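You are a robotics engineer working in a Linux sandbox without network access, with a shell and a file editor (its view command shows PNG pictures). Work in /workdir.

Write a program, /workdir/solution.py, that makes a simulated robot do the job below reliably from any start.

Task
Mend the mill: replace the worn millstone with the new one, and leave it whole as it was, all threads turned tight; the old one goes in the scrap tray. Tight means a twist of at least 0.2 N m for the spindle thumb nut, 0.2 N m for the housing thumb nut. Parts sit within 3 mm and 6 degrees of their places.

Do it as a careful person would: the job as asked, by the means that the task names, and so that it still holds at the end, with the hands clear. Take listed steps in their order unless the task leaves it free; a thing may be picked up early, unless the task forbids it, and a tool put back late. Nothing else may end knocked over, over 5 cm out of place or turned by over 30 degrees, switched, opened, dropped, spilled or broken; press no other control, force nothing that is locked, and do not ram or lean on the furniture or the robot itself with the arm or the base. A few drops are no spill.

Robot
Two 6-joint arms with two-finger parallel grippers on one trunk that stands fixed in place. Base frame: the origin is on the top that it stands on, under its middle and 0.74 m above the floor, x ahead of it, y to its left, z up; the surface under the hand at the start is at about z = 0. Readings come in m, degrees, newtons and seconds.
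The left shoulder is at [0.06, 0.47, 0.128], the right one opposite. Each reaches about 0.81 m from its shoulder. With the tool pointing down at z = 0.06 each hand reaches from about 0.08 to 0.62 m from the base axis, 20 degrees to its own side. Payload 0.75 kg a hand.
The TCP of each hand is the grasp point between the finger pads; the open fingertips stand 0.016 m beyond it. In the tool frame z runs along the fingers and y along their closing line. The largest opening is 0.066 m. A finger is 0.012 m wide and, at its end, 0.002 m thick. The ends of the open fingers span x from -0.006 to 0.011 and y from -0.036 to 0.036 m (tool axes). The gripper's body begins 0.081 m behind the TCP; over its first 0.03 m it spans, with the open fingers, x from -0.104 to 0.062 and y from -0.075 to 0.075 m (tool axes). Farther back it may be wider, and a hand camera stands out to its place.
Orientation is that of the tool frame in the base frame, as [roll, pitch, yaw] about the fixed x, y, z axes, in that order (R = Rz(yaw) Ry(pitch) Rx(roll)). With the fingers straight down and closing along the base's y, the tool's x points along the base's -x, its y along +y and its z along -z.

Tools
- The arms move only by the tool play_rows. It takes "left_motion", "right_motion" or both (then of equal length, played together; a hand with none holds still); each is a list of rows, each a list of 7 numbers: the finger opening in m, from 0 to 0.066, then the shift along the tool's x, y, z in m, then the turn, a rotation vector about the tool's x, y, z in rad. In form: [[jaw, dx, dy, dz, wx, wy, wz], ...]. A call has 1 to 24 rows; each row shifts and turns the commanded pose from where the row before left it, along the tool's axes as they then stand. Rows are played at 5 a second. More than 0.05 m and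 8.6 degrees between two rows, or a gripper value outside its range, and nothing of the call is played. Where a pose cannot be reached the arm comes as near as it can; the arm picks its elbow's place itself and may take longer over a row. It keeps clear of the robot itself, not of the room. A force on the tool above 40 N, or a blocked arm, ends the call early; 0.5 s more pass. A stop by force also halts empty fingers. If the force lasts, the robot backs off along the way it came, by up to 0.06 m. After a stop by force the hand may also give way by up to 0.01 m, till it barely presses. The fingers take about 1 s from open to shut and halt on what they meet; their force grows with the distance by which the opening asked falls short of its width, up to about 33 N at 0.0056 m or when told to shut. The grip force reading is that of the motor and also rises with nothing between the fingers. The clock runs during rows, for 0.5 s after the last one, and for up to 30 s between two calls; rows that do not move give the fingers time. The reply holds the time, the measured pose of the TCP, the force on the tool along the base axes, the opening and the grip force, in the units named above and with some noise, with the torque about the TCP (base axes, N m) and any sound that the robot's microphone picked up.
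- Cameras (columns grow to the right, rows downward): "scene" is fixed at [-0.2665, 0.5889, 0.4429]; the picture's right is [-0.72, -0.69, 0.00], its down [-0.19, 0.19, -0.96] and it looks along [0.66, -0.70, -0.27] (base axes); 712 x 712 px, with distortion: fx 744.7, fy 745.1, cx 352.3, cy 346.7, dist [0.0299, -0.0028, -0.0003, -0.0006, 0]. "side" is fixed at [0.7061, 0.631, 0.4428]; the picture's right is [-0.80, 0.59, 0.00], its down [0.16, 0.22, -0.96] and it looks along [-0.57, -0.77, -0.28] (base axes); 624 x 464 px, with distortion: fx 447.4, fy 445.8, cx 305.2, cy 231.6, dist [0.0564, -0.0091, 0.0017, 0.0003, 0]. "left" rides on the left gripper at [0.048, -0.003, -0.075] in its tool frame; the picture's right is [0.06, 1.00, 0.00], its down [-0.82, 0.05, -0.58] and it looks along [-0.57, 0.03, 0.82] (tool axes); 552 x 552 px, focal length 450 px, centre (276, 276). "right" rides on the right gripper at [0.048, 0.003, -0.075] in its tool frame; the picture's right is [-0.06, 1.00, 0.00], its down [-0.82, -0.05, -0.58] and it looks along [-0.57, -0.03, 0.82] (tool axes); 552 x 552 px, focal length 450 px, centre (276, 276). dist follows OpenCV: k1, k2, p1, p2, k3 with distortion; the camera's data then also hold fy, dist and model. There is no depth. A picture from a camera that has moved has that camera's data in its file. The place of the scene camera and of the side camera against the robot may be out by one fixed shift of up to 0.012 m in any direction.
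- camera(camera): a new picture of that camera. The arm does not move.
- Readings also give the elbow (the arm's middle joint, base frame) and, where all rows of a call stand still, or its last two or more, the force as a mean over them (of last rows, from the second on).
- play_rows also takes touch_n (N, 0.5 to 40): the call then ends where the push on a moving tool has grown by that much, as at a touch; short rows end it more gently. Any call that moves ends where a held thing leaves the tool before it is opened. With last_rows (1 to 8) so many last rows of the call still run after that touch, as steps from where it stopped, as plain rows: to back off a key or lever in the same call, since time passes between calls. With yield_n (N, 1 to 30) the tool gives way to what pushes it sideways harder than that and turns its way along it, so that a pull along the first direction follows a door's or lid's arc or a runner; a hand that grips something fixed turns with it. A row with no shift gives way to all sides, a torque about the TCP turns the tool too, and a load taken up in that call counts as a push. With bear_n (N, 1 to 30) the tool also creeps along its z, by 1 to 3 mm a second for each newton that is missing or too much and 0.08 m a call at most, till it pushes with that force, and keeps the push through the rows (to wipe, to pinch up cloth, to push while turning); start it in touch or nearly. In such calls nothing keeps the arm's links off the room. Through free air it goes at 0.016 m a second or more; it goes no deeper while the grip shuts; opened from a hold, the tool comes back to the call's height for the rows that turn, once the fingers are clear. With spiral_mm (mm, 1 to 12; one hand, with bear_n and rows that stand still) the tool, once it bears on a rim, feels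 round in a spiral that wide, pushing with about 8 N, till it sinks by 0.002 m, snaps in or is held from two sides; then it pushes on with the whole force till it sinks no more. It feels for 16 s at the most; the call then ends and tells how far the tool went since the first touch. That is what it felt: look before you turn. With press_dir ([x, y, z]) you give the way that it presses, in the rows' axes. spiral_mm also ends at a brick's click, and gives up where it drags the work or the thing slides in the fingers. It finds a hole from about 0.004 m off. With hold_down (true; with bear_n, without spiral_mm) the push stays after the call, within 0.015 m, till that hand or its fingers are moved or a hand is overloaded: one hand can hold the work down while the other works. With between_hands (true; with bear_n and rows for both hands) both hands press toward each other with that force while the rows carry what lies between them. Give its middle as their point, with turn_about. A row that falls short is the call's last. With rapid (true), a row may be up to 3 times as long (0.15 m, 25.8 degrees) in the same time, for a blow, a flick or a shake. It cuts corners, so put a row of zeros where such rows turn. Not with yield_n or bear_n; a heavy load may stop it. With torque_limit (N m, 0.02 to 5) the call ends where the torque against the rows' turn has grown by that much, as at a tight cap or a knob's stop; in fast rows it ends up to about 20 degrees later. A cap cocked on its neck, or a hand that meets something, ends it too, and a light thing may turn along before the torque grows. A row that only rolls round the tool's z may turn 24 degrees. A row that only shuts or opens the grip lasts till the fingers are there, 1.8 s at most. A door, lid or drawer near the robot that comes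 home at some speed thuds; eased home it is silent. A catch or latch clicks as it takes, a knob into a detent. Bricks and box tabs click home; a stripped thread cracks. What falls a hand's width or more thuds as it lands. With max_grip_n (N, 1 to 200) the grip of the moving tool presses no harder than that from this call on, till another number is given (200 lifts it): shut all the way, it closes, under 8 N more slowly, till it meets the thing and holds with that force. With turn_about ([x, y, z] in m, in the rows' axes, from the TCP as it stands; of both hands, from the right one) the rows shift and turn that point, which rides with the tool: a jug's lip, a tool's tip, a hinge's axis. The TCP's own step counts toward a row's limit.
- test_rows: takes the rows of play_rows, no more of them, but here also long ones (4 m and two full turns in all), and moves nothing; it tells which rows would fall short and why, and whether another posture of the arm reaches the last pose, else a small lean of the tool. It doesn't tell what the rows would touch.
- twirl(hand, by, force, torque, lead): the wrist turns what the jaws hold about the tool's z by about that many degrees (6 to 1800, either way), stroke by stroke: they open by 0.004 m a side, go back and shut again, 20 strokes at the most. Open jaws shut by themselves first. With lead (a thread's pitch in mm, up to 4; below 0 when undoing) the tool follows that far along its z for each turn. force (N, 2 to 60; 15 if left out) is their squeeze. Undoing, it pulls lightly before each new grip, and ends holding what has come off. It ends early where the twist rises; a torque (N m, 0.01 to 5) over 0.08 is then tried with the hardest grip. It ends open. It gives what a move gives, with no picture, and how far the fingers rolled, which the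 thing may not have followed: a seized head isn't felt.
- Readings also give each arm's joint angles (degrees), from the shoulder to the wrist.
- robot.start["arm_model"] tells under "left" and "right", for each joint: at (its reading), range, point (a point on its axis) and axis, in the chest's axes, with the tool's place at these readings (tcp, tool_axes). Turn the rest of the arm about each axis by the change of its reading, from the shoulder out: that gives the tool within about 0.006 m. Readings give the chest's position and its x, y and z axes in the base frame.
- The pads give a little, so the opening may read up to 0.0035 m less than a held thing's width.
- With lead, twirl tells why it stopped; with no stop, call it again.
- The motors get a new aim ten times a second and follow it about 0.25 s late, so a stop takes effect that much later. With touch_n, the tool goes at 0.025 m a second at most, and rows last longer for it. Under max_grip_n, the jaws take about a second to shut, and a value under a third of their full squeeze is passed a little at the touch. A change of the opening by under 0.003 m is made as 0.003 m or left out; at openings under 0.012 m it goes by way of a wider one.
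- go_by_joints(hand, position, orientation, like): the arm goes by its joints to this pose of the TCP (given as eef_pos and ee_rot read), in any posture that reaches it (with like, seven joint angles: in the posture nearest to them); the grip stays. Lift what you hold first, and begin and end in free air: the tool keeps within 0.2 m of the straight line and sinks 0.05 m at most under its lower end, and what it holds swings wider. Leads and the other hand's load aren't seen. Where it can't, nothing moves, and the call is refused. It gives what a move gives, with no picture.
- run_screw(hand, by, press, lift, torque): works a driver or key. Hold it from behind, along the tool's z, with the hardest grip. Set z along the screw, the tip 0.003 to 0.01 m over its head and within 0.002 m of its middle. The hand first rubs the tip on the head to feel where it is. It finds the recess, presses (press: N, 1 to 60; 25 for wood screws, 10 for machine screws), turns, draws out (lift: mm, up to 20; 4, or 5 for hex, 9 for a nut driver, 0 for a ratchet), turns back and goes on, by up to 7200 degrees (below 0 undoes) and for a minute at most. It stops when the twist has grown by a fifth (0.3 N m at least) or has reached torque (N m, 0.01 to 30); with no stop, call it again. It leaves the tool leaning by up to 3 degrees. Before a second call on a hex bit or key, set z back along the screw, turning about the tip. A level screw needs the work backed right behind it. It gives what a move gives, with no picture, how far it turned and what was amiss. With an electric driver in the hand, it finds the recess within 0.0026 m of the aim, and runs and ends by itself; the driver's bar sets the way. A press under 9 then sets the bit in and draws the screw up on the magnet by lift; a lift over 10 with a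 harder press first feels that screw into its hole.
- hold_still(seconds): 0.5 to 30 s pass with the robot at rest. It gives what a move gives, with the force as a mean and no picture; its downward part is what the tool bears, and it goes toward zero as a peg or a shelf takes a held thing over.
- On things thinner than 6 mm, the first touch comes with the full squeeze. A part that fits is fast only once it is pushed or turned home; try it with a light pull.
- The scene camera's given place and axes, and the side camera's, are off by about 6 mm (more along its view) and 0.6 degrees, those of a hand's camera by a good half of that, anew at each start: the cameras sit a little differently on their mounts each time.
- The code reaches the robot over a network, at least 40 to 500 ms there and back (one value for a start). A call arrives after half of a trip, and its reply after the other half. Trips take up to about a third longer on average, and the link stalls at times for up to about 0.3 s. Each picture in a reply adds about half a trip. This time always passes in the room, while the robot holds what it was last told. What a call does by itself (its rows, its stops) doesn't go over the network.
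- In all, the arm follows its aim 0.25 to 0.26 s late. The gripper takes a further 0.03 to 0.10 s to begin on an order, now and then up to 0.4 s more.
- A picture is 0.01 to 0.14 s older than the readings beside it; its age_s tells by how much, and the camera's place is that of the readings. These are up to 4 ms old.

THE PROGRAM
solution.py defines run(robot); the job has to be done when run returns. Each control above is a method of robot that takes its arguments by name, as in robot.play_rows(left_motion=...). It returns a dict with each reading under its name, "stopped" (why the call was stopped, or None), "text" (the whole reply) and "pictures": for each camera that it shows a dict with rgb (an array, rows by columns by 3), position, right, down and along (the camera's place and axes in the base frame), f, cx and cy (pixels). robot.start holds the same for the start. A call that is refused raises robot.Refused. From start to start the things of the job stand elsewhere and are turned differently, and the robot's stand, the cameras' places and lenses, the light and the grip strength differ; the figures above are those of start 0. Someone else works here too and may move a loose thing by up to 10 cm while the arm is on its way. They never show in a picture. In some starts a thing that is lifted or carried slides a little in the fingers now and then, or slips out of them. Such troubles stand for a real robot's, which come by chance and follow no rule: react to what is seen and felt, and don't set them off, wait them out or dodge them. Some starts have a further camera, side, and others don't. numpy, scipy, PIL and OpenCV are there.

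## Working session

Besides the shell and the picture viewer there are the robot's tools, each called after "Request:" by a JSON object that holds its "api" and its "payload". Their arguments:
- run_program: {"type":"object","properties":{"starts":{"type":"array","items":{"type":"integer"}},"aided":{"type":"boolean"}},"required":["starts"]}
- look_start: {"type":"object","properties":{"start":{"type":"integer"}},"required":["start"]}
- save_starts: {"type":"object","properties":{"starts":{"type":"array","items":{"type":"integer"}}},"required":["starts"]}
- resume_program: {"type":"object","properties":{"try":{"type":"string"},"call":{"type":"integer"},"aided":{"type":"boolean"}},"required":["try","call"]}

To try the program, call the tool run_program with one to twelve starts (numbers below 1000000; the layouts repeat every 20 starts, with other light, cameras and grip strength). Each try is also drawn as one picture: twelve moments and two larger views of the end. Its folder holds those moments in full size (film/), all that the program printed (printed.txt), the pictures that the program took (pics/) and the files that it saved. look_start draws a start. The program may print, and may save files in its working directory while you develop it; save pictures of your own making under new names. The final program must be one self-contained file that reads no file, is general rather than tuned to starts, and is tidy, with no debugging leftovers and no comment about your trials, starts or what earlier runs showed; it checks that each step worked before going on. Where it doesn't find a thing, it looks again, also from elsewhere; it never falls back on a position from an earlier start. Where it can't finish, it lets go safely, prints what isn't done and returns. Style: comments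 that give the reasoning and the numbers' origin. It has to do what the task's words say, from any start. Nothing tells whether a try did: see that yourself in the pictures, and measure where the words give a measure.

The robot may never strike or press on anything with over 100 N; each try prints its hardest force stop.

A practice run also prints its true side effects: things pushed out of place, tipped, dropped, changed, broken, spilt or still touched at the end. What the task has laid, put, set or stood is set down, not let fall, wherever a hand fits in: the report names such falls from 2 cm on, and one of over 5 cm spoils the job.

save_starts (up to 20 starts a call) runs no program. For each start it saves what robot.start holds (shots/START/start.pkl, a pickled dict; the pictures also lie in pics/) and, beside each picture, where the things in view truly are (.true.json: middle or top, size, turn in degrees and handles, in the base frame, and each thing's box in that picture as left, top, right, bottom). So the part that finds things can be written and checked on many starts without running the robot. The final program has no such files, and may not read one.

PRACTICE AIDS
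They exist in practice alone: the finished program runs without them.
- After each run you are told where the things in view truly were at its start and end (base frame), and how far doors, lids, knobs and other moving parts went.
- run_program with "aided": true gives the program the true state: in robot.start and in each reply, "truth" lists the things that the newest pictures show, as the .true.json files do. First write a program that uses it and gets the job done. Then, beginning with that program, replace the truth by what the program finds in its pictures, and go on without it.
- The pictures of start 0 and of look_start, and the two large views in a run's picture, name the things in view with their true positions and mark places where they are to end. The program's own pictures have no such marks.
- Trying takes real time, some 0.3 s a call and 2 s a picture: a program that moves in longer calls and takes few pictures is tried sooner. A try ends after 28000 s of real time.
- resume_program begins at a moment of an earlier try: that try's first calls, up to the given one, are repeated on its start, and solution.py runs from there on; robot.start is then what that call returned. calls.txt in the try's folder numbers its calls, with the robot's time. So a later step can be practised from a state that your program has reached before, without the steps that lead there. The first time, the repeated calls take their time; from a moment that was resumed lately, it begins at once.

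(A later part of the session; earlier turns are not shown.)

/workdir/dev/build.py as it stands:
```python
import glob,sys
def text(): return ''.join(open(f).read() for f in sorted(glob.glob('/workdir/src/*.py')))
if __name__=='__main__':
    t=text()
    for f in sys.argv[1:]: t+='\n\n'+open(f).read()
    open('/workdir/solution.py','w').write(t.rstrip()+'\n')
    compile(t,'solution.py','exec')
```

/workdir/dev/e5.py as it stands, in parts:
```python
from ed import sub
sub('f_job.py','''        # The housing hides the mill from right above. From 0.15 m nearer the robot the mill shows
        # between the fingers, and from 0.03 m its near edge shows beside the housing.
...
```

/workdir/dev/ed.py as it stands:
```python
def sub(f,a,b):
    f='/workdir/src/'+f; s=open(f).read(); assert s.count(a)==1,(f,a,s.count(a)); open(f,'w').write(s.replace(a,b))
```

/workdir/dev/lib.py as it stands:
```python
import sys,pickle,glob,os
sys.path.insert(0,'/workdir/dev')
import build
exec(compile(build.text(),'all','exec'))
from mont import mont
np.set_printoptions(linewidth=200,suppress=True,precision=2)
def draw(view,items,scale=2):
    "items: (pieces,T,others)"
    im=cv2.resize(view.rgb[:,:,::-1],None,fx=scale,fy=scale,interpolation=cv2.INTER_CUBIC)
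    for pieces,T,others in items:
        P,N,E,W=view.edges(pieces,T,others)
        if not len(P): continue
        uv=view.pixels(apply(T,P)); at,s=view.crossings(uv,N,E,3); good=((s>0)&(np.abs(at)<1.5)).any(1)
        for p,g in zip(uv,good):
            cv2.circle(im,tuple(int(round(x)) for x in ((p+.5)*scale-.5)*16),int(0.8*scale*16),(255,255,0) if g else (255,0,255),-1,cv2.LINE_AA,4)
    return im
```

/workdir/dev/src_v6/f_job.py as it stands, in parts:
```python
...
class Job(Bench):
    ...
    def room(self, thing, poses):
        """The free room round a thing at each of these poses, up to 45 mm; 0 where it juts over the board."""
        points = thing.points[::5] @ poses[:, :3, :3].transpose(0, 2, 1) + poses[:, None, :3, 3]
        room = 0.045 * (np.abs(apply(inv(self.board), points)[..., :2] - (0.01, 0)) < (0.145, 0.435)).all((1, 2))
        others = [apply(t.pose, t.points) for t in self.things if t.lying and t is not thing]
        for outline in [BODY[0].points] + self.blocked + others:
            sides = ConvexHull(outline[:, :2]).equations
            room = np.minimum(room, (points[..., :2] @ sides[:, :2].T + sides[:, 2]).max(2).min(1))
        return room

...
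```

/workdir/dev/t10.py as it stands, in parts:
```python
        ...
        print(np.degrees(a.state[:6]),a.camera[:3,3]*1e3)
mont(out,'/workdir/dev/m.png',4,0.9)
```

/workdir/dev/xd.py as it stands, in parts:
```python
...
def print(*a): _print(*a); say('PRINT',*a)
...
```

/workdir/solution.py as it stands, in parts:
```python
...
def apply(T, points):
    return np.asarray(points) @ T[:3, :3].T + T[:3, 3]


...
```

```bash
cd /workdir/dev; export OMP_NUM_THREADS=1; cat mock.py; timeout 560 python3 mock.py 25 2>&1 | tail -30 | cut -c1-1200
```

```text
"Ideal kinematics, crude contacts and all-knowing eyes: catches bugs in planning and flow. usage: mock.py starts (>=20: slips, >=40: toppling, >=60: moves)"
from lib import *
import json,time
FRICTION[:]=0; SOFTNESS[:]=0
class World:
    Refused=RuntimeError
    def __init__(s,n,seed=None):
        s.start=pickle.load(open(f'/workdir/shots/{n}/start.pkl','rb')); th={}
        for f in glob.glob(f'/workdir/shots/{n}/pics/*.true.json'):
            d=json.load(open(f))
            for t in (d if isinstance(d,list) else d.get('things',[])): th[t['name']]=t
        tray=[v for k,v in th.items() if 'tray' in k][0]['centre']; s.M=frame((0.315,tray[1]+0.23,0))
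        s.T=Bench(s); T=s.T; T.board=np.eye(4); T.new.leave(inv(s.M)@frame((*th['new millstone']['centre'][:2],BOARD))); T.tray.leave(frame((0.07,-0.23,BOARD)))
        for a in T.arms: a.base=inv(s.M); a.cmd=a.read; a.thing=None
        s.turns={t.name:6. for t in T.things if t.rest}; s.calls=0; s.t=0; s.worst=1; s.rng=np.random.default_rng(seed); s.slip=0; s.topple=False; s.move=0; s.slips=0
    def camera(s,camera): s.calls+=1
    def rest(s,t,U):
        p=apply(U,t.points); return raised(U,(s.T.level(p[::3],t)-p[::3,2]).max())
    def free(s,t,U):
        p=apply(U,t.points); return s.T.level(p[::3],t).max()<0.021 and abs(U[0,3])<0.21
    def play_rows(s,torque_limit=None,touch_n=None,bear_n=None,spiral_mm=None,press_dir=None,**k):
        (key,rows),=k.items(); a=s.T.arms[key[0]=='r']; s.calls+=1; s.t+=0.7+0.2*len(rows); stopped=None; M=0; assert len(rows)<=24
        for r in rows:
            assert norm(r[1:4])<=0.05 and (norm(r[4:])<=0.15 or (norm(r[1:6])==0 and abs(r[6])<=0.4189)),r
            a.cmd=a.cmd@nudge(np.array(r[1:])); q=a.chain.inverse(a.cmd,a.q); a.q=q
            assert np.abs(gap(a.chain.forward(q)[0],a.cmd)).max()<1e-3 and (q>a.chain.bounds[0]-0.031).all() and (q<a.chain.bounds[1]+0.031).all(),('reach',np.degrees(q),a.pose[:3,3])
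            t=a.thing; P=a.pose
            if t and r[0]>t.width:
                U=a.last@t.pose; a.thing=None; t.leave(U)
                if t.seat is not None and norm((t.pose-t.seat)[:3,3])<0.01 : t.seated=True; t.pose=t.seat
                elif tilt(U)<0.5: t.pose=s.rest(t,upright(U))
                else:
                    ax=np.cross((0,0,1),U[:3,2]); ax/=norm(ax); want=min((1.,1.57,np.pi),key=lambda x:abs(x-tilt(U)))
                    t.pose=s.rest(t,frame(U[:3,3],turn(ax*(want-tilt(U)))@U[:3,:3]))
                t=None
            if not t:
                a.opening=r[0]
                for u in s.T.things[:-1]:
                    if u.holder is None and r[0]<u.width:
                        c=apply(inv(P)@u.pose,(0,0,u.hold[1]-0.008))-(0,0,0.008)
                        if abs(norm(c[:2])-u.hold[0])<0.008 and abs(c[2])<0.011:
                            z=raised(u.pose,u.rest*(1-s.turns[u.name]/6)) if u.rest and u.seated else u.pose
                            a.thing=t=u; a.opening=u.width-0.001; u.pose=inv(P)@z; u.holder=a; u.seated=False; a.lifted=False
            if t:
                U=P@t.pose; p=U[:3,3]; on=norm(p[:2]-t.seat[:2,3])<0.003; low=t.seat[2,3]+t.rest if on else s.rest(t,U)[2,3]; dz=max(0,low-p[2])
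                if t.rest and on and (s.turns[t.name]>0 or p[2]<low+0.001):
                    s.turns[t.name]=max(0,s.turns[t.name]+r[6]/2/np.pi); M=max(0,s.turns[t.name]-6)*20
                    if s.turns[t.name]>0: dz=t.seat[2,3]+t.rest*(1-s.turns[t.name]/6)-p[2]; dz=0 if abs(r[6])>0.01 else dz
                    if abs(r[6])>0.01: t.pose=inv(P)@raised(t.seat,t.rest*(1-s.turns[t.name]/6)); dz=0
                    if torque_limit and M>torque_limit: stopped='torque'; s.turns[t.name]=6
                assert dz<0.012,('rammed',t.name,p)
                a.q=a.chain.inverse(raised(a.cmd,dz),q)
            a.last=a.pose
            pts=apply(a.pose,hand_points(a.opening)); c=s.T.clearance(pts,t or (s.T.funnel if abs(norm(apply(inv(s.T.funnel.place),a.pose[:3,3])[:2])-0.0485)<0.006 else None))
            if c<-0.002 and c<s.worst-0.004: s.worst=c; print('   close',round(c*1e3,1),a.hand,a.pose[:3,3],t and t.name)
            if t and not on and p[2]>low+0.03 and s.rng.random()<s.slip:
                x=p[:2]+s.rng.normal(0,0.04,2); tl=s.rng.choice([0,1.,1.57,np.pi] if t.rest else [0,0.2,0.45]) if s.topple else 0
                U=s.rest(t,frame((*x,0))@spin(s.rng.uniform(-3,3))@frame(axes=turn((tl,0,0))))
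                if s.free(t,U): s.slips+=1; s.slip*=s.slips<3; t.leave(U); a.thing=None; a.opening=0; stopped='the held thing left the tool'; LOG.append(f'<slip {t.name} {x} {tl:.1f}>')
            if stopped: break
        F=a.chain.forward(a.q)[0]; h=a.hand; j=np.zeros(7); j[JOINTS]=np.degrees(a.q)
        if stopped: a.cmd=F
        return {h+'_eef_pos':F[:3,3],h+'_ee_rot':Rotation.from_matrix(F[:3,:3]).as_euler('xyz',degrees=True),h+'_joint angles':j,h+'_opening':a.opening,h+'_moment':np.array([0,0,M]),'stopped':stopped,'text':''}
def true(B,t): return B.robot.T.things[B.things.index(t)]
class V(View):
    def __init__(s): s.f=450; s.centre=np.array([276,276]); s.size=np.array([552,552])
    def red(s,*a): return 1
def picture(B,arm):
    B.robot.camera(arm.hand); v=V(); v.fingers=[(p,inv(arm.camera)) for p in fingers(arm.opening)]; v.world=inv(arm.pose@arm.camera); return v
def search_mill(B,a,v):
    m=inv(B.robot.M)@inv(a.stand); a.base=inv(B.robot.M); return m
def sight(B,v,t,g,reach=0.012): u=true(B,t); return (u.pose.copy(),0.9) if norm(apply(u.place,t.middle)-apply(g,t.middle))<reach and B.shown(v,t,u.pose)>0.2 else (g,0)
def search(B,v,t):
    u=true(B,t); return [u.pose.copy()] if B.shown(v,t,u.pose)>0.8 else []
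def sight_held(B,a,v): a.held.pose=true(B,a.held).pose; return 0.9
Bench.picture=picture; Bench.search_mill=search_mill; Bench.sight_mill=lambda *a:True; Bench.sight=sight; Bench.search=search; Bench.sight_held=sight_held; Job.sits=lambda B,a,t: true(B,t).seated
_fp=Job.free_place; _cg=Job.choose_grip; LOG=[]
def fp(B,a): g=_fp(B,a); LOG.append(f'{a.held.name[:9]}@{g[0,3]:.2f},{g[1,3]:.2f}'+('' if a.held.round else f'/{np.degrees(heading(g)):.0f}')+(f'~{np.degrees(tilt(g)):.0f}' if tilt(g)>0.05 else '')); return g
def cg(B,t,g=None):
    r=_cg(B,t,g)
    if r is None: LOG.append(f'[{t.name} none {g is not None}]'); return r
    tool=t.pose@r[1]; off=np.degrees(wrap(facing(tool)-(r[0].bearing(t.pose[:3,3]) if t.round else heading(t.pose)))); lean=180-np.degrees(tilt(tool))
    if lean>1 or abs(off)>1: LOG.append(f'[{t.name} {r[0].hand[0]} {off:.0f} {lean:.0f}]')
    return r
Job.free_place=fp; Job.choose_grip=cg
_pick=Job.pick
def pick(B,t,*a):
    s=B.robot; u=true(B,t)
    if u.lying and s.rng.random()<s.move:
        w=s.rng.uniform(0,6.3); U=s.rest(u,frame(s.rng.uniform(0.04,0.1)*np.array([np.cos(w),np.sin(w),0]))@u.pose@spin(s.rng.uniform(-0.6,0.6)))
        if s.free(u,U): u.pose=U; LOG.append(f'<moved {u.name} {U[:2,3]}>')
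    return _pick(B,t,*a)
Job.pick=pick
def one(n):
    import io,contextlib,traceback
    out=io.StringIO()
    with contextlib.redirect_stdout(out):
        W=World(n%20,n); t0=time.time(); LOG.clear(); W.slip=0.025*(n>=20); W.topple=n>=40; W.move=0.25*(n>=60)
        try: run(W)
        except Exception: print(traceback.format_exc()[-700:])
        print(n,W.calls,round(W.t),round(time.time()-t0),[t.name for t in W.T.things if not t.seated],[round(float(v),2) for v in W.turns.values()],*LOG)
    r=out.getvalue(); ok='mended' in r and 'close' not in r
    return f'{n} ok {W.calls} '+' '.join(x for x in LOG if x[0]=='<') if ok else '\n'.join(l[:600] for l in dict.fromkeys(r.replace(' ^','').replace('^','').split('\n')) if l.strip() and 'slipped' not in l and 'not where' not in l and 'Not done' not in l and 'File' not in l and 'assert' not in l)
if __name__=='__main__':
    with multiprocessing.Pool(2) as P:
        for r in P.imap(one,[int(x) for x in sys.argv[1:]]): print(r,flush=True)
Traceback (most recent call last):
AssertionError: ('rammed', 'worn stone', array([ 0.12, -0.27,  0.03]))
25 200 421 14 ['funnel', 'left housing nut', 'right housing nut', 'housing', 'spindle nut', 'worn stone', 'new stone', 'scrap tray'] [0.0, 0.0, 0.0] [funnel r -50 0] funnel@-0.04,-0.38 <slip funnel [-0.03 -0.18] 0.0> left hous@0.13,0.39 right hou@0.13,-0.39 housing@-0.06,-0.31/45 spindle n@0.06,-0.39 <slip spindle nut [ 0.06 -0.34] 0.0> worn ston@0.12,-0.27
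```

```bash
cd /workdir/dev; export OMP_NUM_THREADS=1; python3 - <<'E'
from ed import sub
sub('f_job.py',"""        others = [apply(t.pose, t.points) for t in self.things if t.lying and t is not thing]
""","""        others = [apply(t.pose if t.lying else t.last, t.points)        # what is lost may still be there
                  for t in self.things if (t.lying or t.pose is None) and t is not thing]
""")
E
timeout 570 python3 mock.py 0 4 9 13 17 21 23 25 26 29 33 41 45 63 2>&1 | cut -c1-140 | tail -25; cd ..; python3 dev/build.py; cp solution.py dev/clean_018.py; grep -n 'practice\|truth\|open(\|pickle\|start [0-9]' solution.py; python3 -c "import solution"
```

```text
0 ok 405 
4 ok 403 
9 ok 404 
13 ok 448 
17 ok 404 
21 ok 448 <slip left housing nut [-0.01  0.14] 0.0> <slip right housing nut [ 0.17 -0.4 ] 0.0> <slip housing [0.06 0.21] 0.0>
23 ok 466 <slip funnel [-0.03 -0.39] 0.0> <slip left housing nut [-0.03  0.13] 0.0> <slip spindle nut [ 0.14 -0.31] 0.0>
25 422 754 26 ['funnel', 'left housing nut', 'right housing nut', 'housing', 'spindle nut', 'worn stone', 'new stone', 'scrap tray'] [0.0, 0
26 ok 483 <slip right housing nut [ 0.18 -0.36] 0.0> <slip spindle nut [-0.04  0.12] 0.0> <slip left housing nut [0.01 0.37] 0.0>
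29 ok 455 <slip funnel [0.07 0.21] 0.0> <slip housing [-0.13  0.33] 0.0>
33 ok 504 <slip funnel [-0.02 -0.43] 0.0> <slip housing [-0.06 -0.22] 0.0> <slip new stone [-0.06  0.18] 0.0>
41 ok 451 <slip left housing nut [0.07 0.23] 1.0>
45 ok 495 <slip right housing nut [-0.04 -0.17] 3.1> <slip right housing nut [ 0.15 -0.34] 3.1> <slip right housing nut [ 0.14 -0.26] 0.0>
63 ok 550 <slip right housing nut [ 0.12 -0.32] 1.0> <moved spindle nut [ 0.06 -0.34]> <slip spindle nut [ 0.07 -0.15] 1.6> <slip spindle nu
```

```bash
cd /workdir/dev; export OMP_NUM_THREADS=1; sed "s/and 'slipped' not in l and 'not where' not in l and 'Not done' not in l//; s/l\[:600\]/l[:1500]/" mock.py > mock_v.py; python3 mock_v.py 25; sed -i "s/ok='mended' in r and 'close' not in r/ok=False/" mock_v.py; python3 mock_v.py 13
```

```text
Trouble: the funnel slipped out of the fingers.
Trouble: the spindle nut slipped out of the fingers.
Trouble: the scrap tray is not where it was.
Trouble: the worn stone slipped out of the fingers.
Not done: put the worn stone in the scrap tray; put on the new stone; put on the spindle nut; put on the housing; put on the right housing nut; put on the left housing nut; put on the funnel
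25 422 754 24 ['funnel', 'left housing nut', 'right housing nut', 'housing', 'spindle nut', 'worn stone', 'new stone', 'scrap tray'] [0.0, 0.0, 0.0] [funnel r -50 0] funnel@-0.04,-0.38 <slip funnel [-0.03 -0.18] 0.0> left hous@0.13,0.39 right hou@0.13,-0.39 housing@-0.06,-0.31/45 spindle n@0.06,-0.39 <slip spindle nut [ 0.06 -0.34] 0.0> worn ston@0.05,-0.39 worn ston@0.05,-0.39 worn ston@0.05,-0.39 worn ston@0.05,-0.39 worn ston@0.05,-0.39 <slip worn stone [ 0.05 -0.38] 0.0> worn ston@0.05,-0.39 worn ston@0.05,-0.39
The mill is mended.
13 448 856 23 ['worn stone', 'scrap tray'] [6.02, 6.02, 6.02] [funnel r -50 0] funnel@-0.04,-0.38 left hous@0.13,0.39 right hou@0.13,-0.39 housing@-0.09,-0.21/0 spindle n@0.07,-0.35 [new stone l 0 17]
```

Request:
{"api": "run_program", "payload": {"starts": [120,121,122,123,124,125,126,127,128,129,130,131], "aided": false}}

```text
start 120: the program ran to its end; ended at 948 s after 479 calls; force stops 0; side effects: none; picture: runs/018_start120/film.png
truly, at the start (base frame, m): new millstone middle [0.179, 0.191, 0.024], turned -160.0 degrees; stone housing middle [0.315, 0.065, 0.13], turned -90.0 degrees; mill funnel middle [0.315, 0.065, 0.185], turned -90.0 degrees; spindle thumb nut middle [0.315, 0.065, 0.132], turned -90.0 degrees; housing thumb nut middle [0.315, 0.141, 0.115], turned -90.0 degrees; housing thumb nut middle [0.315, -0.011, 0.115], turned -90.0 degrees; scrap tray top [0.385, -0.165, 0.018], turned -90.0 degrees; flour mill base middle [0.304, 0.065, 0.075], turned -90.0 degrees; mill work board middle [0.325, 0.065, 0.007], turned -90.0 degrees; scrap tray middle [0.385, -0.165, 0.028], turned -90.0 degrees
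truly, at the end (base frame, m): new millstone middle [0.315, 0.064, 0.113], turned -151.0 degrees; stone housing middle [0.316, 0.065, 0.13], turned -90.0 degrees; mill funnel middle [0.316, 0.065, 0.185], turned -99.0 degrees; spindle thumb nut middle [0.315, 0.065, 0.132], turned -120.0 degrees; housing thumb nut middle [0.315, 0.141, 0.115], turned -111.0 degrees; housing thumb nut middle [0.315, -0.011, 0.115], turned -136.0 degrees; worn millstone middle [0.389, -0.17, 0.028], turned -112.0 degrees; scrap tray top [0.388, -0.168, 0.018], turned -89.0 degrees; scrap tray middle [0.388, -0.168, 0.028], turned -89.0 degrees; flour mill base middle [0.304, 0.065, 0.075], turned -90.0 degrees
The mill is mended.

start 121: the program ran to its end; ended at 896 s after 462 calls; force stops 0; side effects: none; picture: runs/018_start121/film.png
truly, at the start (base frame, m): new millstone middle [0.178, 0.249, 0.024], turned -13.0 degrees; stone housing middle [0.315, 0.065, 0.13], turned -90.0 degrees; mill funnel middle [0.315, 0.065, 0.185], turned -90.0 degrees; spindle thumb nut middle [0.315, 0.065, 0.132], turned -90.0 degrees; housing thumb nut middle [0.315, 0.141, 0.115], turned -90.0 degrees; housing thumb nut middle [0.315, -0.011, 0.115], turned -90.0 degrees; scrap tray top [0.385, -0.165, 0.018], turned -90.0 degrees; flour mill base middle [0.304, 0.065, 0.075], turned -90.0 degrees; mill work board middle [0.325, 0.065, 0.007], turned -90.0 degrees; scrap tray middle [0.385, -0.165, 0.028], turned -90.0 degrees
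truly, at the end (base frame, m): new millstone middle [0.316, 0.065, 0.113], turned -9.0 degrees; stone housing middle [0.315, 0.064, 0.13], turned -90.0 degrees; mill funnel middle [0.315, 0.064, 0.185], turned -76.0 degrees; spindle thumb nut middle [0.315, 0.065, 0.132], turned -120.0 degrees; housing thumb nut middle [0.315, 0.141, 0.115], turned -123.0 degrees; housing thumb nut middle [0.315, -0.011, 0.115], turned -126.0 degrees; worn millstone middle [0.384, -0.166, 0.028], turned -112.0 degrees; scrap tray top [0.385, -0.165, 0.018], turned -90.0 degrees; scrap tray middle [0.385, -0.165, 0.028], turned -90.0 degrees; flour mill base middle [0.303, 0.065, 0.075], turned -90.0 degrees
The mill is mended.

start 122: the program ran to its end; ended at 1751 s after 759 calls; force stops 0; side effects: none; picture: runs/018_start122/film.png
truly, at the start (base frame, m): new millstone middle [0.25, 0.251, 0.024], turned 134.0 degrees; stone housing middle [0.315, -0.035, 0.13], turned -90.0 degrees; mill funnel middle [0.315, -0.035, 0.185], turned -90.0 degrees; spindle thumb nut middle [0.315, -0.035, 0.132], turned -90.0 degrees; housing thumb nut middle [0.315, 0.041, 0.115], turned -90.0 degrees; housing thumb nut middle [0.315, -0.111, 0.115], turned -90.0 degrees; scrap tray top [0.385, -0.265, 0.018], turned -90.0 degrees; scrap tray middle [0.385, -0.265, 0.028], turned -90.0 degrees
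truly, at the end (base frame, m): new millstone middle [0.315, -0.036, 0.113], turned 119.0 degrees; stone housing middle [0.314, -0.035, 0.13], turned -90.0 degrees; mill funnel middle [0.315, -0.034, 0.185], turned -70.0 degrees; spindle thumb nut middle [0.315, -0.035, 0.132], turned -152.0 degrees; housing thumb nut middle [0.315, 0.041, 0.115], turned -119.0 degrees; housing thumb nut middle [0.315, -0.111, 0.115], turned -140.0 degrees; worn millstone middle [0.341, -0.319, 0.028], turned -132.0 degrees; scrap tray top [0.341, -0.322, 0.018], turned -103.0 degrees; scrap tray middle [0.341, -0.322, 0.028], turned -103.0 degrees
Trouble: the spindle nut slipped out of the fingers.
Trouble: the spindle nut is not where it was.
Trouble: the spindle nut is not where it was.
Trouble: the spindle nut is not where it was.
Trouble: the spindle nut is not where it was.
The mill is mended.

start 123: the program ran to its end; ended at 910 s after 462 calls; force stops 0; side effects: none; picture: runs/018_start123/film.png
truly, at the start (base frame, m): new millstone middle [0.23, 0.212, 0.024], turned 96.0 degrees; stone housing middle [0.315, -0.035, 0.13], turned -90.0 degrees; mill funnel middle [0.315, -0.035, 0.185], turned -90.0 degrees; spindle thumb nut middle [0.315, -0.035, 0.132], turned -90.0 degrees; housing thumb nut middle [0.315, 0.041, 0.115], turned -90.0 degrees; housing thumb nut middle [0.315, -0.111, 0.115], turned -90.0 degrees; scrap tray top [0.385, -0.265, 0.018], turned -90.0 degrees; scrap tray middle [0.385, -0.265, 0.028], turned -90.0 degrees
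truly, at the end (base frame, m): new millstone middle [0.315, -0.036, 0.113], turned 90.0 degrees; stone housing middle [0.315, -0.034, 0.13], turned -90.0 degrees; mill funnel middle [0.315, -0.035, 0.185], turned -95.0 degrees; spindle thumb nut middle [0.315, -0.035, 0.132], turned -119.0 degrees; housing thumb nut middle [0.315, 0.041, 0.115], turned -127.0 degrees; housing thumb nut middle [0.315, -0.111, 0.115], turned -136.0 degrees; worn millstone middle [0.384, -0.265, 0.028], turned -117.0 degrees; scrap tray top [0.385, -0.265, 0.018], turned -90.0 degrees; scrap tray middle [0.385, -0.265, 0.028], turned -90.0 degrees
The mill is mended.

start 124: the program ran to its end; ended at 963 s after 487 calls; force stops 0; side effects: none; picture: runs/018_start124/film.png
truly, at the start (base frame, m): new millstone middle [0.226, 0.201, 0.024], turned -178.0 degrees; stone housing middle [0.315, -0.035, 0.13], turned -90.0 degrees; mill funnel middle [0.315, -0.035, 0.185], turned -90.0 degrees; housing thumb nut middle [0.315, 0.041, 0.115], turned -90.0 degrees; housing thumb nut middle [0.315, -0.111, 0.115], turned -90.0 degrees; scrap tray top [0.385, -0.265, 0.018], turned -90.0 degrees; scrap tray middle [0.385, -0.265, 0.028], turned -90.0 degrees
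truly, at the end (base frame, m): new millstone middle [0.315, -0.036, 0.113], turned 176.0 degrees; stone housing middle [0.315, -0.036, 0.13], turned -90.0 degrees; mill funnel middle [0.316, -0.035, 0.185], turned -89.0 degrees; spindle thumb nut middle [0.315, -0.035, 0.132], turned -121.0 degrees; housing thumb nut middle [0.315, 0.041, 0.115], turned -123.0 degrees; housing thumb nut middle [0.315, -0.111, 0.115], turned -134.0 degrees; worn millstone middle [0.384, -0.265, 0.028], turned -118.0 degrees; scrap tray top [0.385, -0.265, 0.018], turned -90.0 degrees; scrap tray middle [0.385, -0.265, 0.028], turned -90.0 degrees
The mill is mended.

start 125: the program ran to its end; ended at 1075 s after 508 calls; force stops 0; side effects: none; picture: runs/018_start125/film.png
truly, at the start (base frame, m): new millstone middle [0.193, 0.195, 0.024], turned 131.0 degrees; stone housing middle [0.315, -0.035, 0.13], turned -90.0 degrees; mill funnel middle [0.315, -0.035, 0.185], turned -90.0 degrees; housing thumb nut middle [0.315, 0.041, 0.115], turned -90.0 degrees; housing thumb nut middle [0.315, -0.111, 0.115], turned -90.0 degrees; scrap tray top [0.385, -0.265, 0.018], turned -90.0 degrees; scrap tray middle [0.385, -0.265, 0.028], turned -90.0 degrees
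truly, at the end (base frame, m): new millstone middle [0.315, -0.036, 0.113], turned 131.0 degrees; stone housing middle [0.314, -0.035, 0.13], turned -90.0 degrees; mill funnel middle [0.315, -0.035, 0.185], turned -72.0 degrees; spindle thumb nut middle [0.315, -0.035, 0.132], turned -123.0 degrees; housing thumb nut middle [0.315, 0.041, 0.115], turned -130.0 degrees; housing thumb nut middle [0.315, -0.111, 0.115], turned -139.0 degrees; worn millstone middle [0.384, -0.266, 0.028], turned -117.0 degrees; scrap tray top [0.386, -0.265, 0.018], turned -90.0 degrees; scrap tray middle [0.386, -0.265, 0.028], turned -90.0 degrees
The mill is mended.

start 126: the program ran to its end; ended at 1105 s after 513 calls; force stops 0; side effects: none; picture: runs/018_start126/film.png
truly, at the start (base frame, m): new millstone middle [0.187, 0.218, 0.024], turned -104.0 degrees; stone housing middle [0.315, 0.065, 0.13], turned -90.0 degrees; mill funnel middle [0.315, 0.065, 0.185], turned -90.0 degrees; spindle thumb nut middle [0.315, 0.065, 0.132], turned -90.0 degrees; housing thumb nut middle [0.315, 0.141, 0.115], turned -90.0 degrees; housing thumb nut middle [0.315, -0.011, 0.115], turned -90.0 degrees; scrap tray top [0.385, -0.165, 0.018], turned -90.0 degrees; flour mill base middle [0.304, 0.065, 0.075], turned -90.0 degrees; mill work board middle [0.325, 0.065, 0.007], turned -90.0 degrees; scrap tray middle [0.385, -0.165, 0.028], turned -90.0 degrees
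truly, at the end (base frame, m): new millstone middle [0.316, 0.065, 0.113], turned -99.0 degrees; stone housing middle [0.315, 0.065, 0.13], turned -90.0 degrees; mill funnel middle [0.315, 0.065, 0.185], turned -101.0 degrees; spindle thumb nut middle [0.315, 0.065, 0.132], turned -120.0 degrees; housing thumb nut middle [0.315, 0.141, 0.115], turned -131.0 degrees; housing thumb nut middle [0.315, -0.011, 0.115], turned -132.0 degrees; worn millstone middle [0.385, -0.165, 0.028], turned -111.0 degrees; scrap tray top [0.385, -0.165, 0.018], turned -90.0 degrees; scrap tray middle [0.385, -0.165, 0.028], turned -90.0 degrees; flour mill base middle [0.303, 0.065, 0.075], turned -90.0 degrees
Trouble: the housing is not where it was.
The mill is mended.

start 127: the program ran to its end; ended at 1022 s after 471 calls; force stops 0; side effects: none; picture: runs/018_start127/film.png
truly, at the start (base frame, m): new millstone middle [0.247, 0.263, 0.024], turned -138.0 degrees; stone housing middle [0.315, -0.035, 0.13], turned -90.0 degrees; mill funnel middle [0.315, -0.035, 0.185], turned -90.0 degrees; housing thumb nut middle [0.315, 0.041, 0.115], turned -90.0 degrees; housing thumb nut middle [0.315, -0.111, 0.115], turned -90.0 degrees; scrap tray top [0.385, -0.265, 0.018], turned -90.0 degrees; scrap tray middle [0.385, -0.265, 0.028], turned -90.0 degrees
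truly, at the end (base frame, m): new millstone middle [0.315, -0.036, 0.113], turned -155.0 degrees; stone housing middle [0.315, -0.035, 0.13], turned -90.0 degrees; mill funnel middle [0.315, -0.035, 0.185], turned -86.0 degrees; spindle thumb nut middle [0.315, -0.035, 0.132], turned -124.0 degrees; housing thumb nut middle [0.315, 0.041, 0.115], turned -146.0 degrees; housing thumb nut middle [0.315, -0.111, 0.115], turned -132.0 degrees; worn millstone middle [0.386, -0.263, 0.028], turned -117.0 degrees; scrap tray top [0.385, -0.265, 0.018], turned -90.0 degrees; scrap tray middle [0.385, -0.265, 0.028], turned -90.0 degrees
The mill is mended.

start 128: the program ran to its end; ended at 902 s after 466 calls; force stops 0; side effects: none; picture: runs/018_start128/film.png
truly, at the start (base frame, m): new millstone middle [0.231, 0.247, 0.024], turned 178.0 degrees; stone housing middle [0.315, -0.035, 0.13], turned -90.0 degrees; mill funnel middle [0.315, -0.035, 0.185], turned -90.0 degrees; spindle thumb nut middle [0.315, -0.035, 0.132], turned -90.0 degrees; housing thumb nut middle [0.315, 0.041, 0.115], turned -90.0 degrees; housing thumb nut middle [0.315, -0.111, 0.115], turned -90.0 degrees; scrap tray top [0.385, -0.265, 0.018], turned -90.0 degrees; flour mill base middle [0.303, -0.035, 0.075], turned -90.0 degrees; mill work board middle [0.325, -0.035, 0.007], turned -90.0 degrees; scrap tray middle [0.385, -0.265, 0.028], turned -90.0 degrees
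truly, at the end (base frame, m): new millstone middle [0.315, -0.036, 0.113], turned 167.0 degrees; stone housing middle [0.316, -0.035, 0.13], turned -90.0 degrees; mill funnel middle [0.316, -0.035, 0.185], turned -70.0 degrees; spindle thumb nut middle [0.315, -0.035, 0.132], turned -124.0 degrees; housing thumb nut middle [0.315, 0.041, 0.115], turned -128.0 degrees; housing thumb nut middle [0.315, -0.111, 0.115], turned -135.0 degrees; worn millstone middle [0.385, -0.264, 0.028], turned -118.0 degrees; scrap tray top [0.385, -0.265, 0.018], turned -90.0 degrees; scrap tray middle [0.385, -0.265, 0.028], turned -90.0 degrees
The mill is mended.

start 129: the program ran to its end; ended at 1032 s after 489 calls; force stops 0; side effects: none; picture: runs/018_start129/film.png
truly, at the start (base frame, m): new millstone middle [0.249, 0.216, 0.024], turned 149.0 degrees; stone housing middle [0.315, 0.065, 0.13], turned -90.0 degrees; mill funnel middle [0.315, 0.065, 0.185], turned -90.0 degrees; spindle thumb nut middle [0.315, 0.065, 0.132], turned -90.0 degrees; housing thumb nut middle [0.315, 0.141, 0.115], turned -90.0 degrees; housing thumb nut middle [0.315, -0.011, 0.115], turned -90.0 degrees; scrap tray top [0.385, -0.165, 0.018], turned -90.0 degrees; flour mill base middle [0.304, 0.065, 0.075], turned -90.0 degrees; mill work board middle [0.325, 0.065, 0.007], turned -90.0 degrees; scrap tray middle [0.385, -0.165, 0.028], turned -90.0 degrees
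truly, at the end (base frame, m): new millstone middle [0.315, 0.064, 0.113], turned -169.0 degrees; stone housing middle [0.316, 0.064, 0.13], turned -90.0 degrees; mill funnel middle [0.316, 0.064, 0.185], turned -101.0 degrees; spindle thumb nut middle [0.315, 0.065, 0.132], turned -121.0 degrees; housing thumb nut middle [0.315, 0.141, 0.115], turned -133.0 degrees; housing thumb nut middle [0.315, -0.011, 0.115], turned -129.0 degrees; worn millstone middle [0.383, -0.167, 0.028], turned -112.0 degrees; scrap tray top [0.385, -0.165, 0.018], turned -90.0 degrees; scrap tray middle [0.385, -0.165, 0.028], turned -90.0 degrees; flour mill base middle [0.304, 0.065, 0.075], turned -90.0 degrees
The mill is mended.

start 130: the program ran to its end; ended at 935 s after 476 calls; force stops 0; side effects: none; picture: runs/018_start130/film.png
truly, at the start (base frame, m): new millstone middle [0.251, 0.243, 0.024], turned -135.0 degrees; stone housing middle [0.315, -0.035, 0.13], turned -90.0 degrees; mill funnel middle [0.315, -0.035, 0.185], turned -90.0 degrees; spindle thumb nut middle [0.315, -0.035, 0.132], turned -90.0 degrees; housing thumb nut middle [0.315, 0.041, 0.115], turned -90.0 degrees; housing thumb nut middle [0.315, -0.111, 0.115], turned -90.0 degrees; worn millstone middle [0.315, -0.035, 0.113], turned -90.0 degrees; scrap tray top [0.385, -0.265, 0.018], turned -90.0 degrees; scrap tray middle [0.385, -0.265, 0.028], turned -90.0 degrees
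truly, at the end (base frame, m): new millstone middle [0.314, -0.034, 0.113], turned -152.0 degrees; stone housing middle [0.314, -0.034, 0.13], turned -90.0 degrees; mill funnel middle [0.314, -0.034, 0.185], turned -70.0 degrees; spindle thumb nut middle [0.315, -0.035, 0.132], turned -121.0 degrees; housing thumb nut middle [0.315, 0.041, 0.115], turned -131.0 degrees; housing thumb nut middle [0.315, -0.111, 0.115], turned -134.0 degrees; worn millstone middle [0.385, -0.265, 0.028], turned -118.0 degrees; scrap tray top [0.385, -0.265, 0.018], turned -90.0 degrees; scrap tray middle [0.385, -0.265, 0.028], turned -90.0 degrees
The mill is mended.

start 131: the program ran to its end; ended at 1015 s after 517 calls; force stops 0; side effects: none; picture: runs/018_start131/film.png
truly, at the start (base frame, m): new millstone middle [0.208, 0.234, 0.024], turned 91.0 degrees; stone housing middle [0.315, 0.065, 0.13], turned -90.0 degrees; mill funnel middle [0.315, 0.065, 0.185], turned -90.0 degrees; spindle thumb nut middle [0.315, 0.065, 0.132], turned -90.0 degrees; housing thumb nut middle [0.315, 0.141, 0.115], turned -90.0 degrees; housing thumb nut middle [0.315, -0.011, 0.115], turned -90.0 degrees; scrap tray top [0.385, -0.165, 0.018], turned -90.0 degrees; flour mill base middle [0.304, 0.065, 0.075], turned -90.0 degrees; mill work board middle [0.325, 0.065, 0.007], turned -90.0 degrees; scrap tray middle [0.385, -0.165, 0.028], turned -90.0 degrees
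truly, at the end (base frame, m): new millstone middle [0.315, 0.065, 0.113], turned 90.0 degrees; stone housing middle [0.314, 0.064, 0.13], turned -90.0 degrees; mill funnel middle [0.314, 0.063, 0.185], turned -89.0 degrees; spindle thumb nut middle [0.315, 0.065, 0.132], turned -122.0 degrees; housing thumb nut middle [0.315, 0.141, 0.115], turned -140.0 degrees; housing thumb nut middle [0.315, -0.011, 0.115], turned -123.0 degrees; worn millstone middle [0.387, -0.166, 0.028], turned -116.0 degrees; scrap tray top [0.385, -0.165, 0.018], turned -90.0 degrees; scrap tray middle [0.385, -0.165, 0.028], turned -90.0 degrees; flour mill base middle [0.304, 0.065, 0.075], turned -90.0 degrees
Trouble: the fingers met something at the worn stone.
The mill is mended.
```

```bash
cd /workdir/runs/018_start122; ls; cat printed.txt; ls pics | wc -l; ls pics | tr '\n' ' ' | cut -c1-1500; echo; sed -n 1,6p calls.txt | cut -c1-250; grep -n -i 'thud\|crack\|left the\|stop' calls.txt | cut -c1-200 | head -30
```

```text
calls.txt
film
film.png
pics
printed.txt
solution.py
Trouble: the spindle nut slipped out of the fingers.
Trouble: the spindle nut is not where it was.
Trouble: the spindle nut is not where it was.
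Trouble: the spindle nut is not where it was.
Trouble: the spindle nut is not where it was.
The mill is mended.
384
000_left.json 000_left.png 000_right.json 000_right.png 000_scene.json 000_scene.png 000_side.json 000_side.png 002_left.json 002_left.png 005_left.json 005_left.png 009_right.json 009_right.png 012_right.json 012_right.png 016_left.json 016_left.png 019_left.json 019_left.png 021_left.json 021_left.png 025_right.json 025_right.png 028_right.json 028_right.png 030_right.json 030_right.png 033_right.json 033_right.png 035_right.json 035_right.png 043_right.json 043_right.png 047_right.json 047_right.png 055_right.json 055_right.png 059_left.json 059_left.png 061_left.json 061_left.png 097_left.json 097_left.png 102_left.json 102_left.png 106_right.json 106_right.png 108_right.json 108_right.png 138_right.json 138_right.png 143_right.json 143_right.png 146_right.json 146_right.png 148_right.json 148_right.png 154_right.json 154_right.png 157_right.json 157_right.png 163_right.json 163_right.png 165_right.json 165_right.png 168_right.json 168_right.png 197_left.json 197_left.png 200_right.json 200_right.png 203_left.json 203_left.png 207_right.json 207_right.png 209_right.json 209_right.png 212_left.json 212_left.png 216_right.json 216_right.png 219_left.json 219_left.png 221_left.json 221_left.png 225_right.json 225_right.png 227_right.json 227_right.png 229_right.json 229_right.png 231_right.json 231_right.png 238_right.json 238_right.png 240_right.json 240_right.png 245_right.json 245_right.png 248_left.json 248_left.png 251_left.json 251_left.png 257_left.json 257_left.png 2

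1 4.7 s play_rows
2 5.0 s camera
3 11.7 s play_rows
4 11.9 s camera
5 16.0 s play_rows
6 19.2 s play_rows
```

View /workdir/runs/018_start122/film.png

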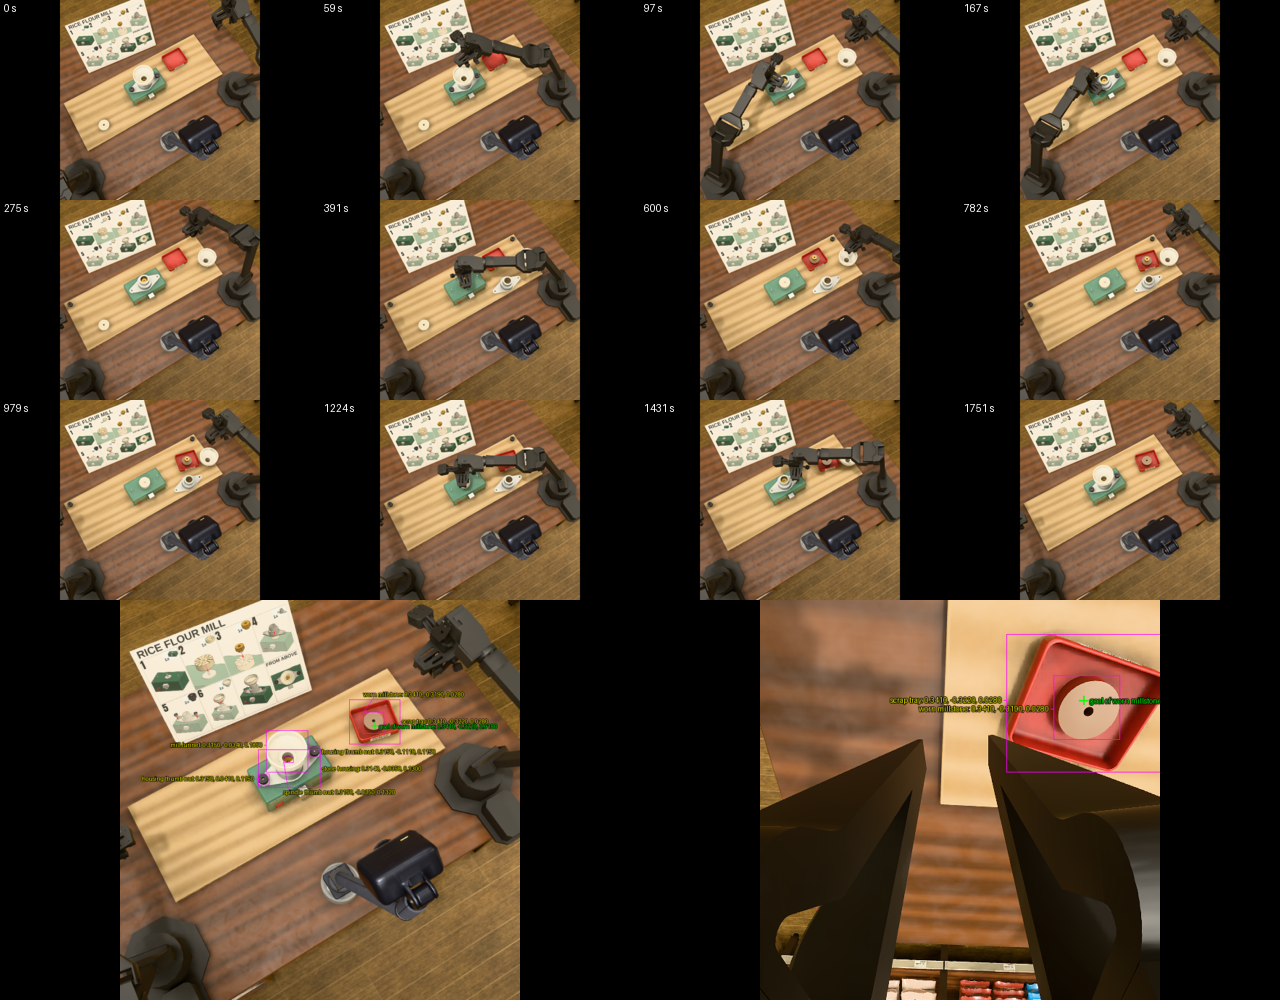

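```bash
cd /workdir; cat > dev/pm.py <<'E'
"montage of a clean run's pictures. usage: pm.py run t0 t1 scale cols [hand]"
import sys,glob,cv2,numpy as np,os
d='/workdir/runs/'+sys.argv[1]; t0,t1,sc,cols=float(sys.argv[2]),float(sys.argv[3]),float(sys.argv[4]),int(sys.argv[5]); hand=sys.argv[6] if len(sys.argv)>6 else ''
cams=[(int(l.split()[0]),float(l.split()[1])) for l in open(d+'/calls.txt') if 'camera' in l]
fs=[f for f in sorted(glob.glob(d+'/pics/*.png')) if not os.path.basename(f).startswith('000')]
print(len(cams),len(fs)); ims=[]
for (n,t),f in zip(cams,fs):
    if t0<=t<=t1 and hand in f:
        im=cv2.imread(f); cv2.putText(im,f'{n} {t:.0f}s {os.path.basename(f)[4]}',(8,40),0,1.4,(255,255,0),3); ims.append(cv2.resize(im,None,fx=sc,fy=sc,interpolation=cv2.INTER_AREA))
while len(ims)%cols: ims.append(ims[0]*0)
cv2.imwrite('/workdir/dev/m.png',np.vstack([np.hstack(ims[k:k+cols]) for k in range(0,len(ims),cols)])); print(len(ims))
E
python3 dev/pm.py 018_start122 380 800 0.36 7 right
```

```text
188 188
42
```

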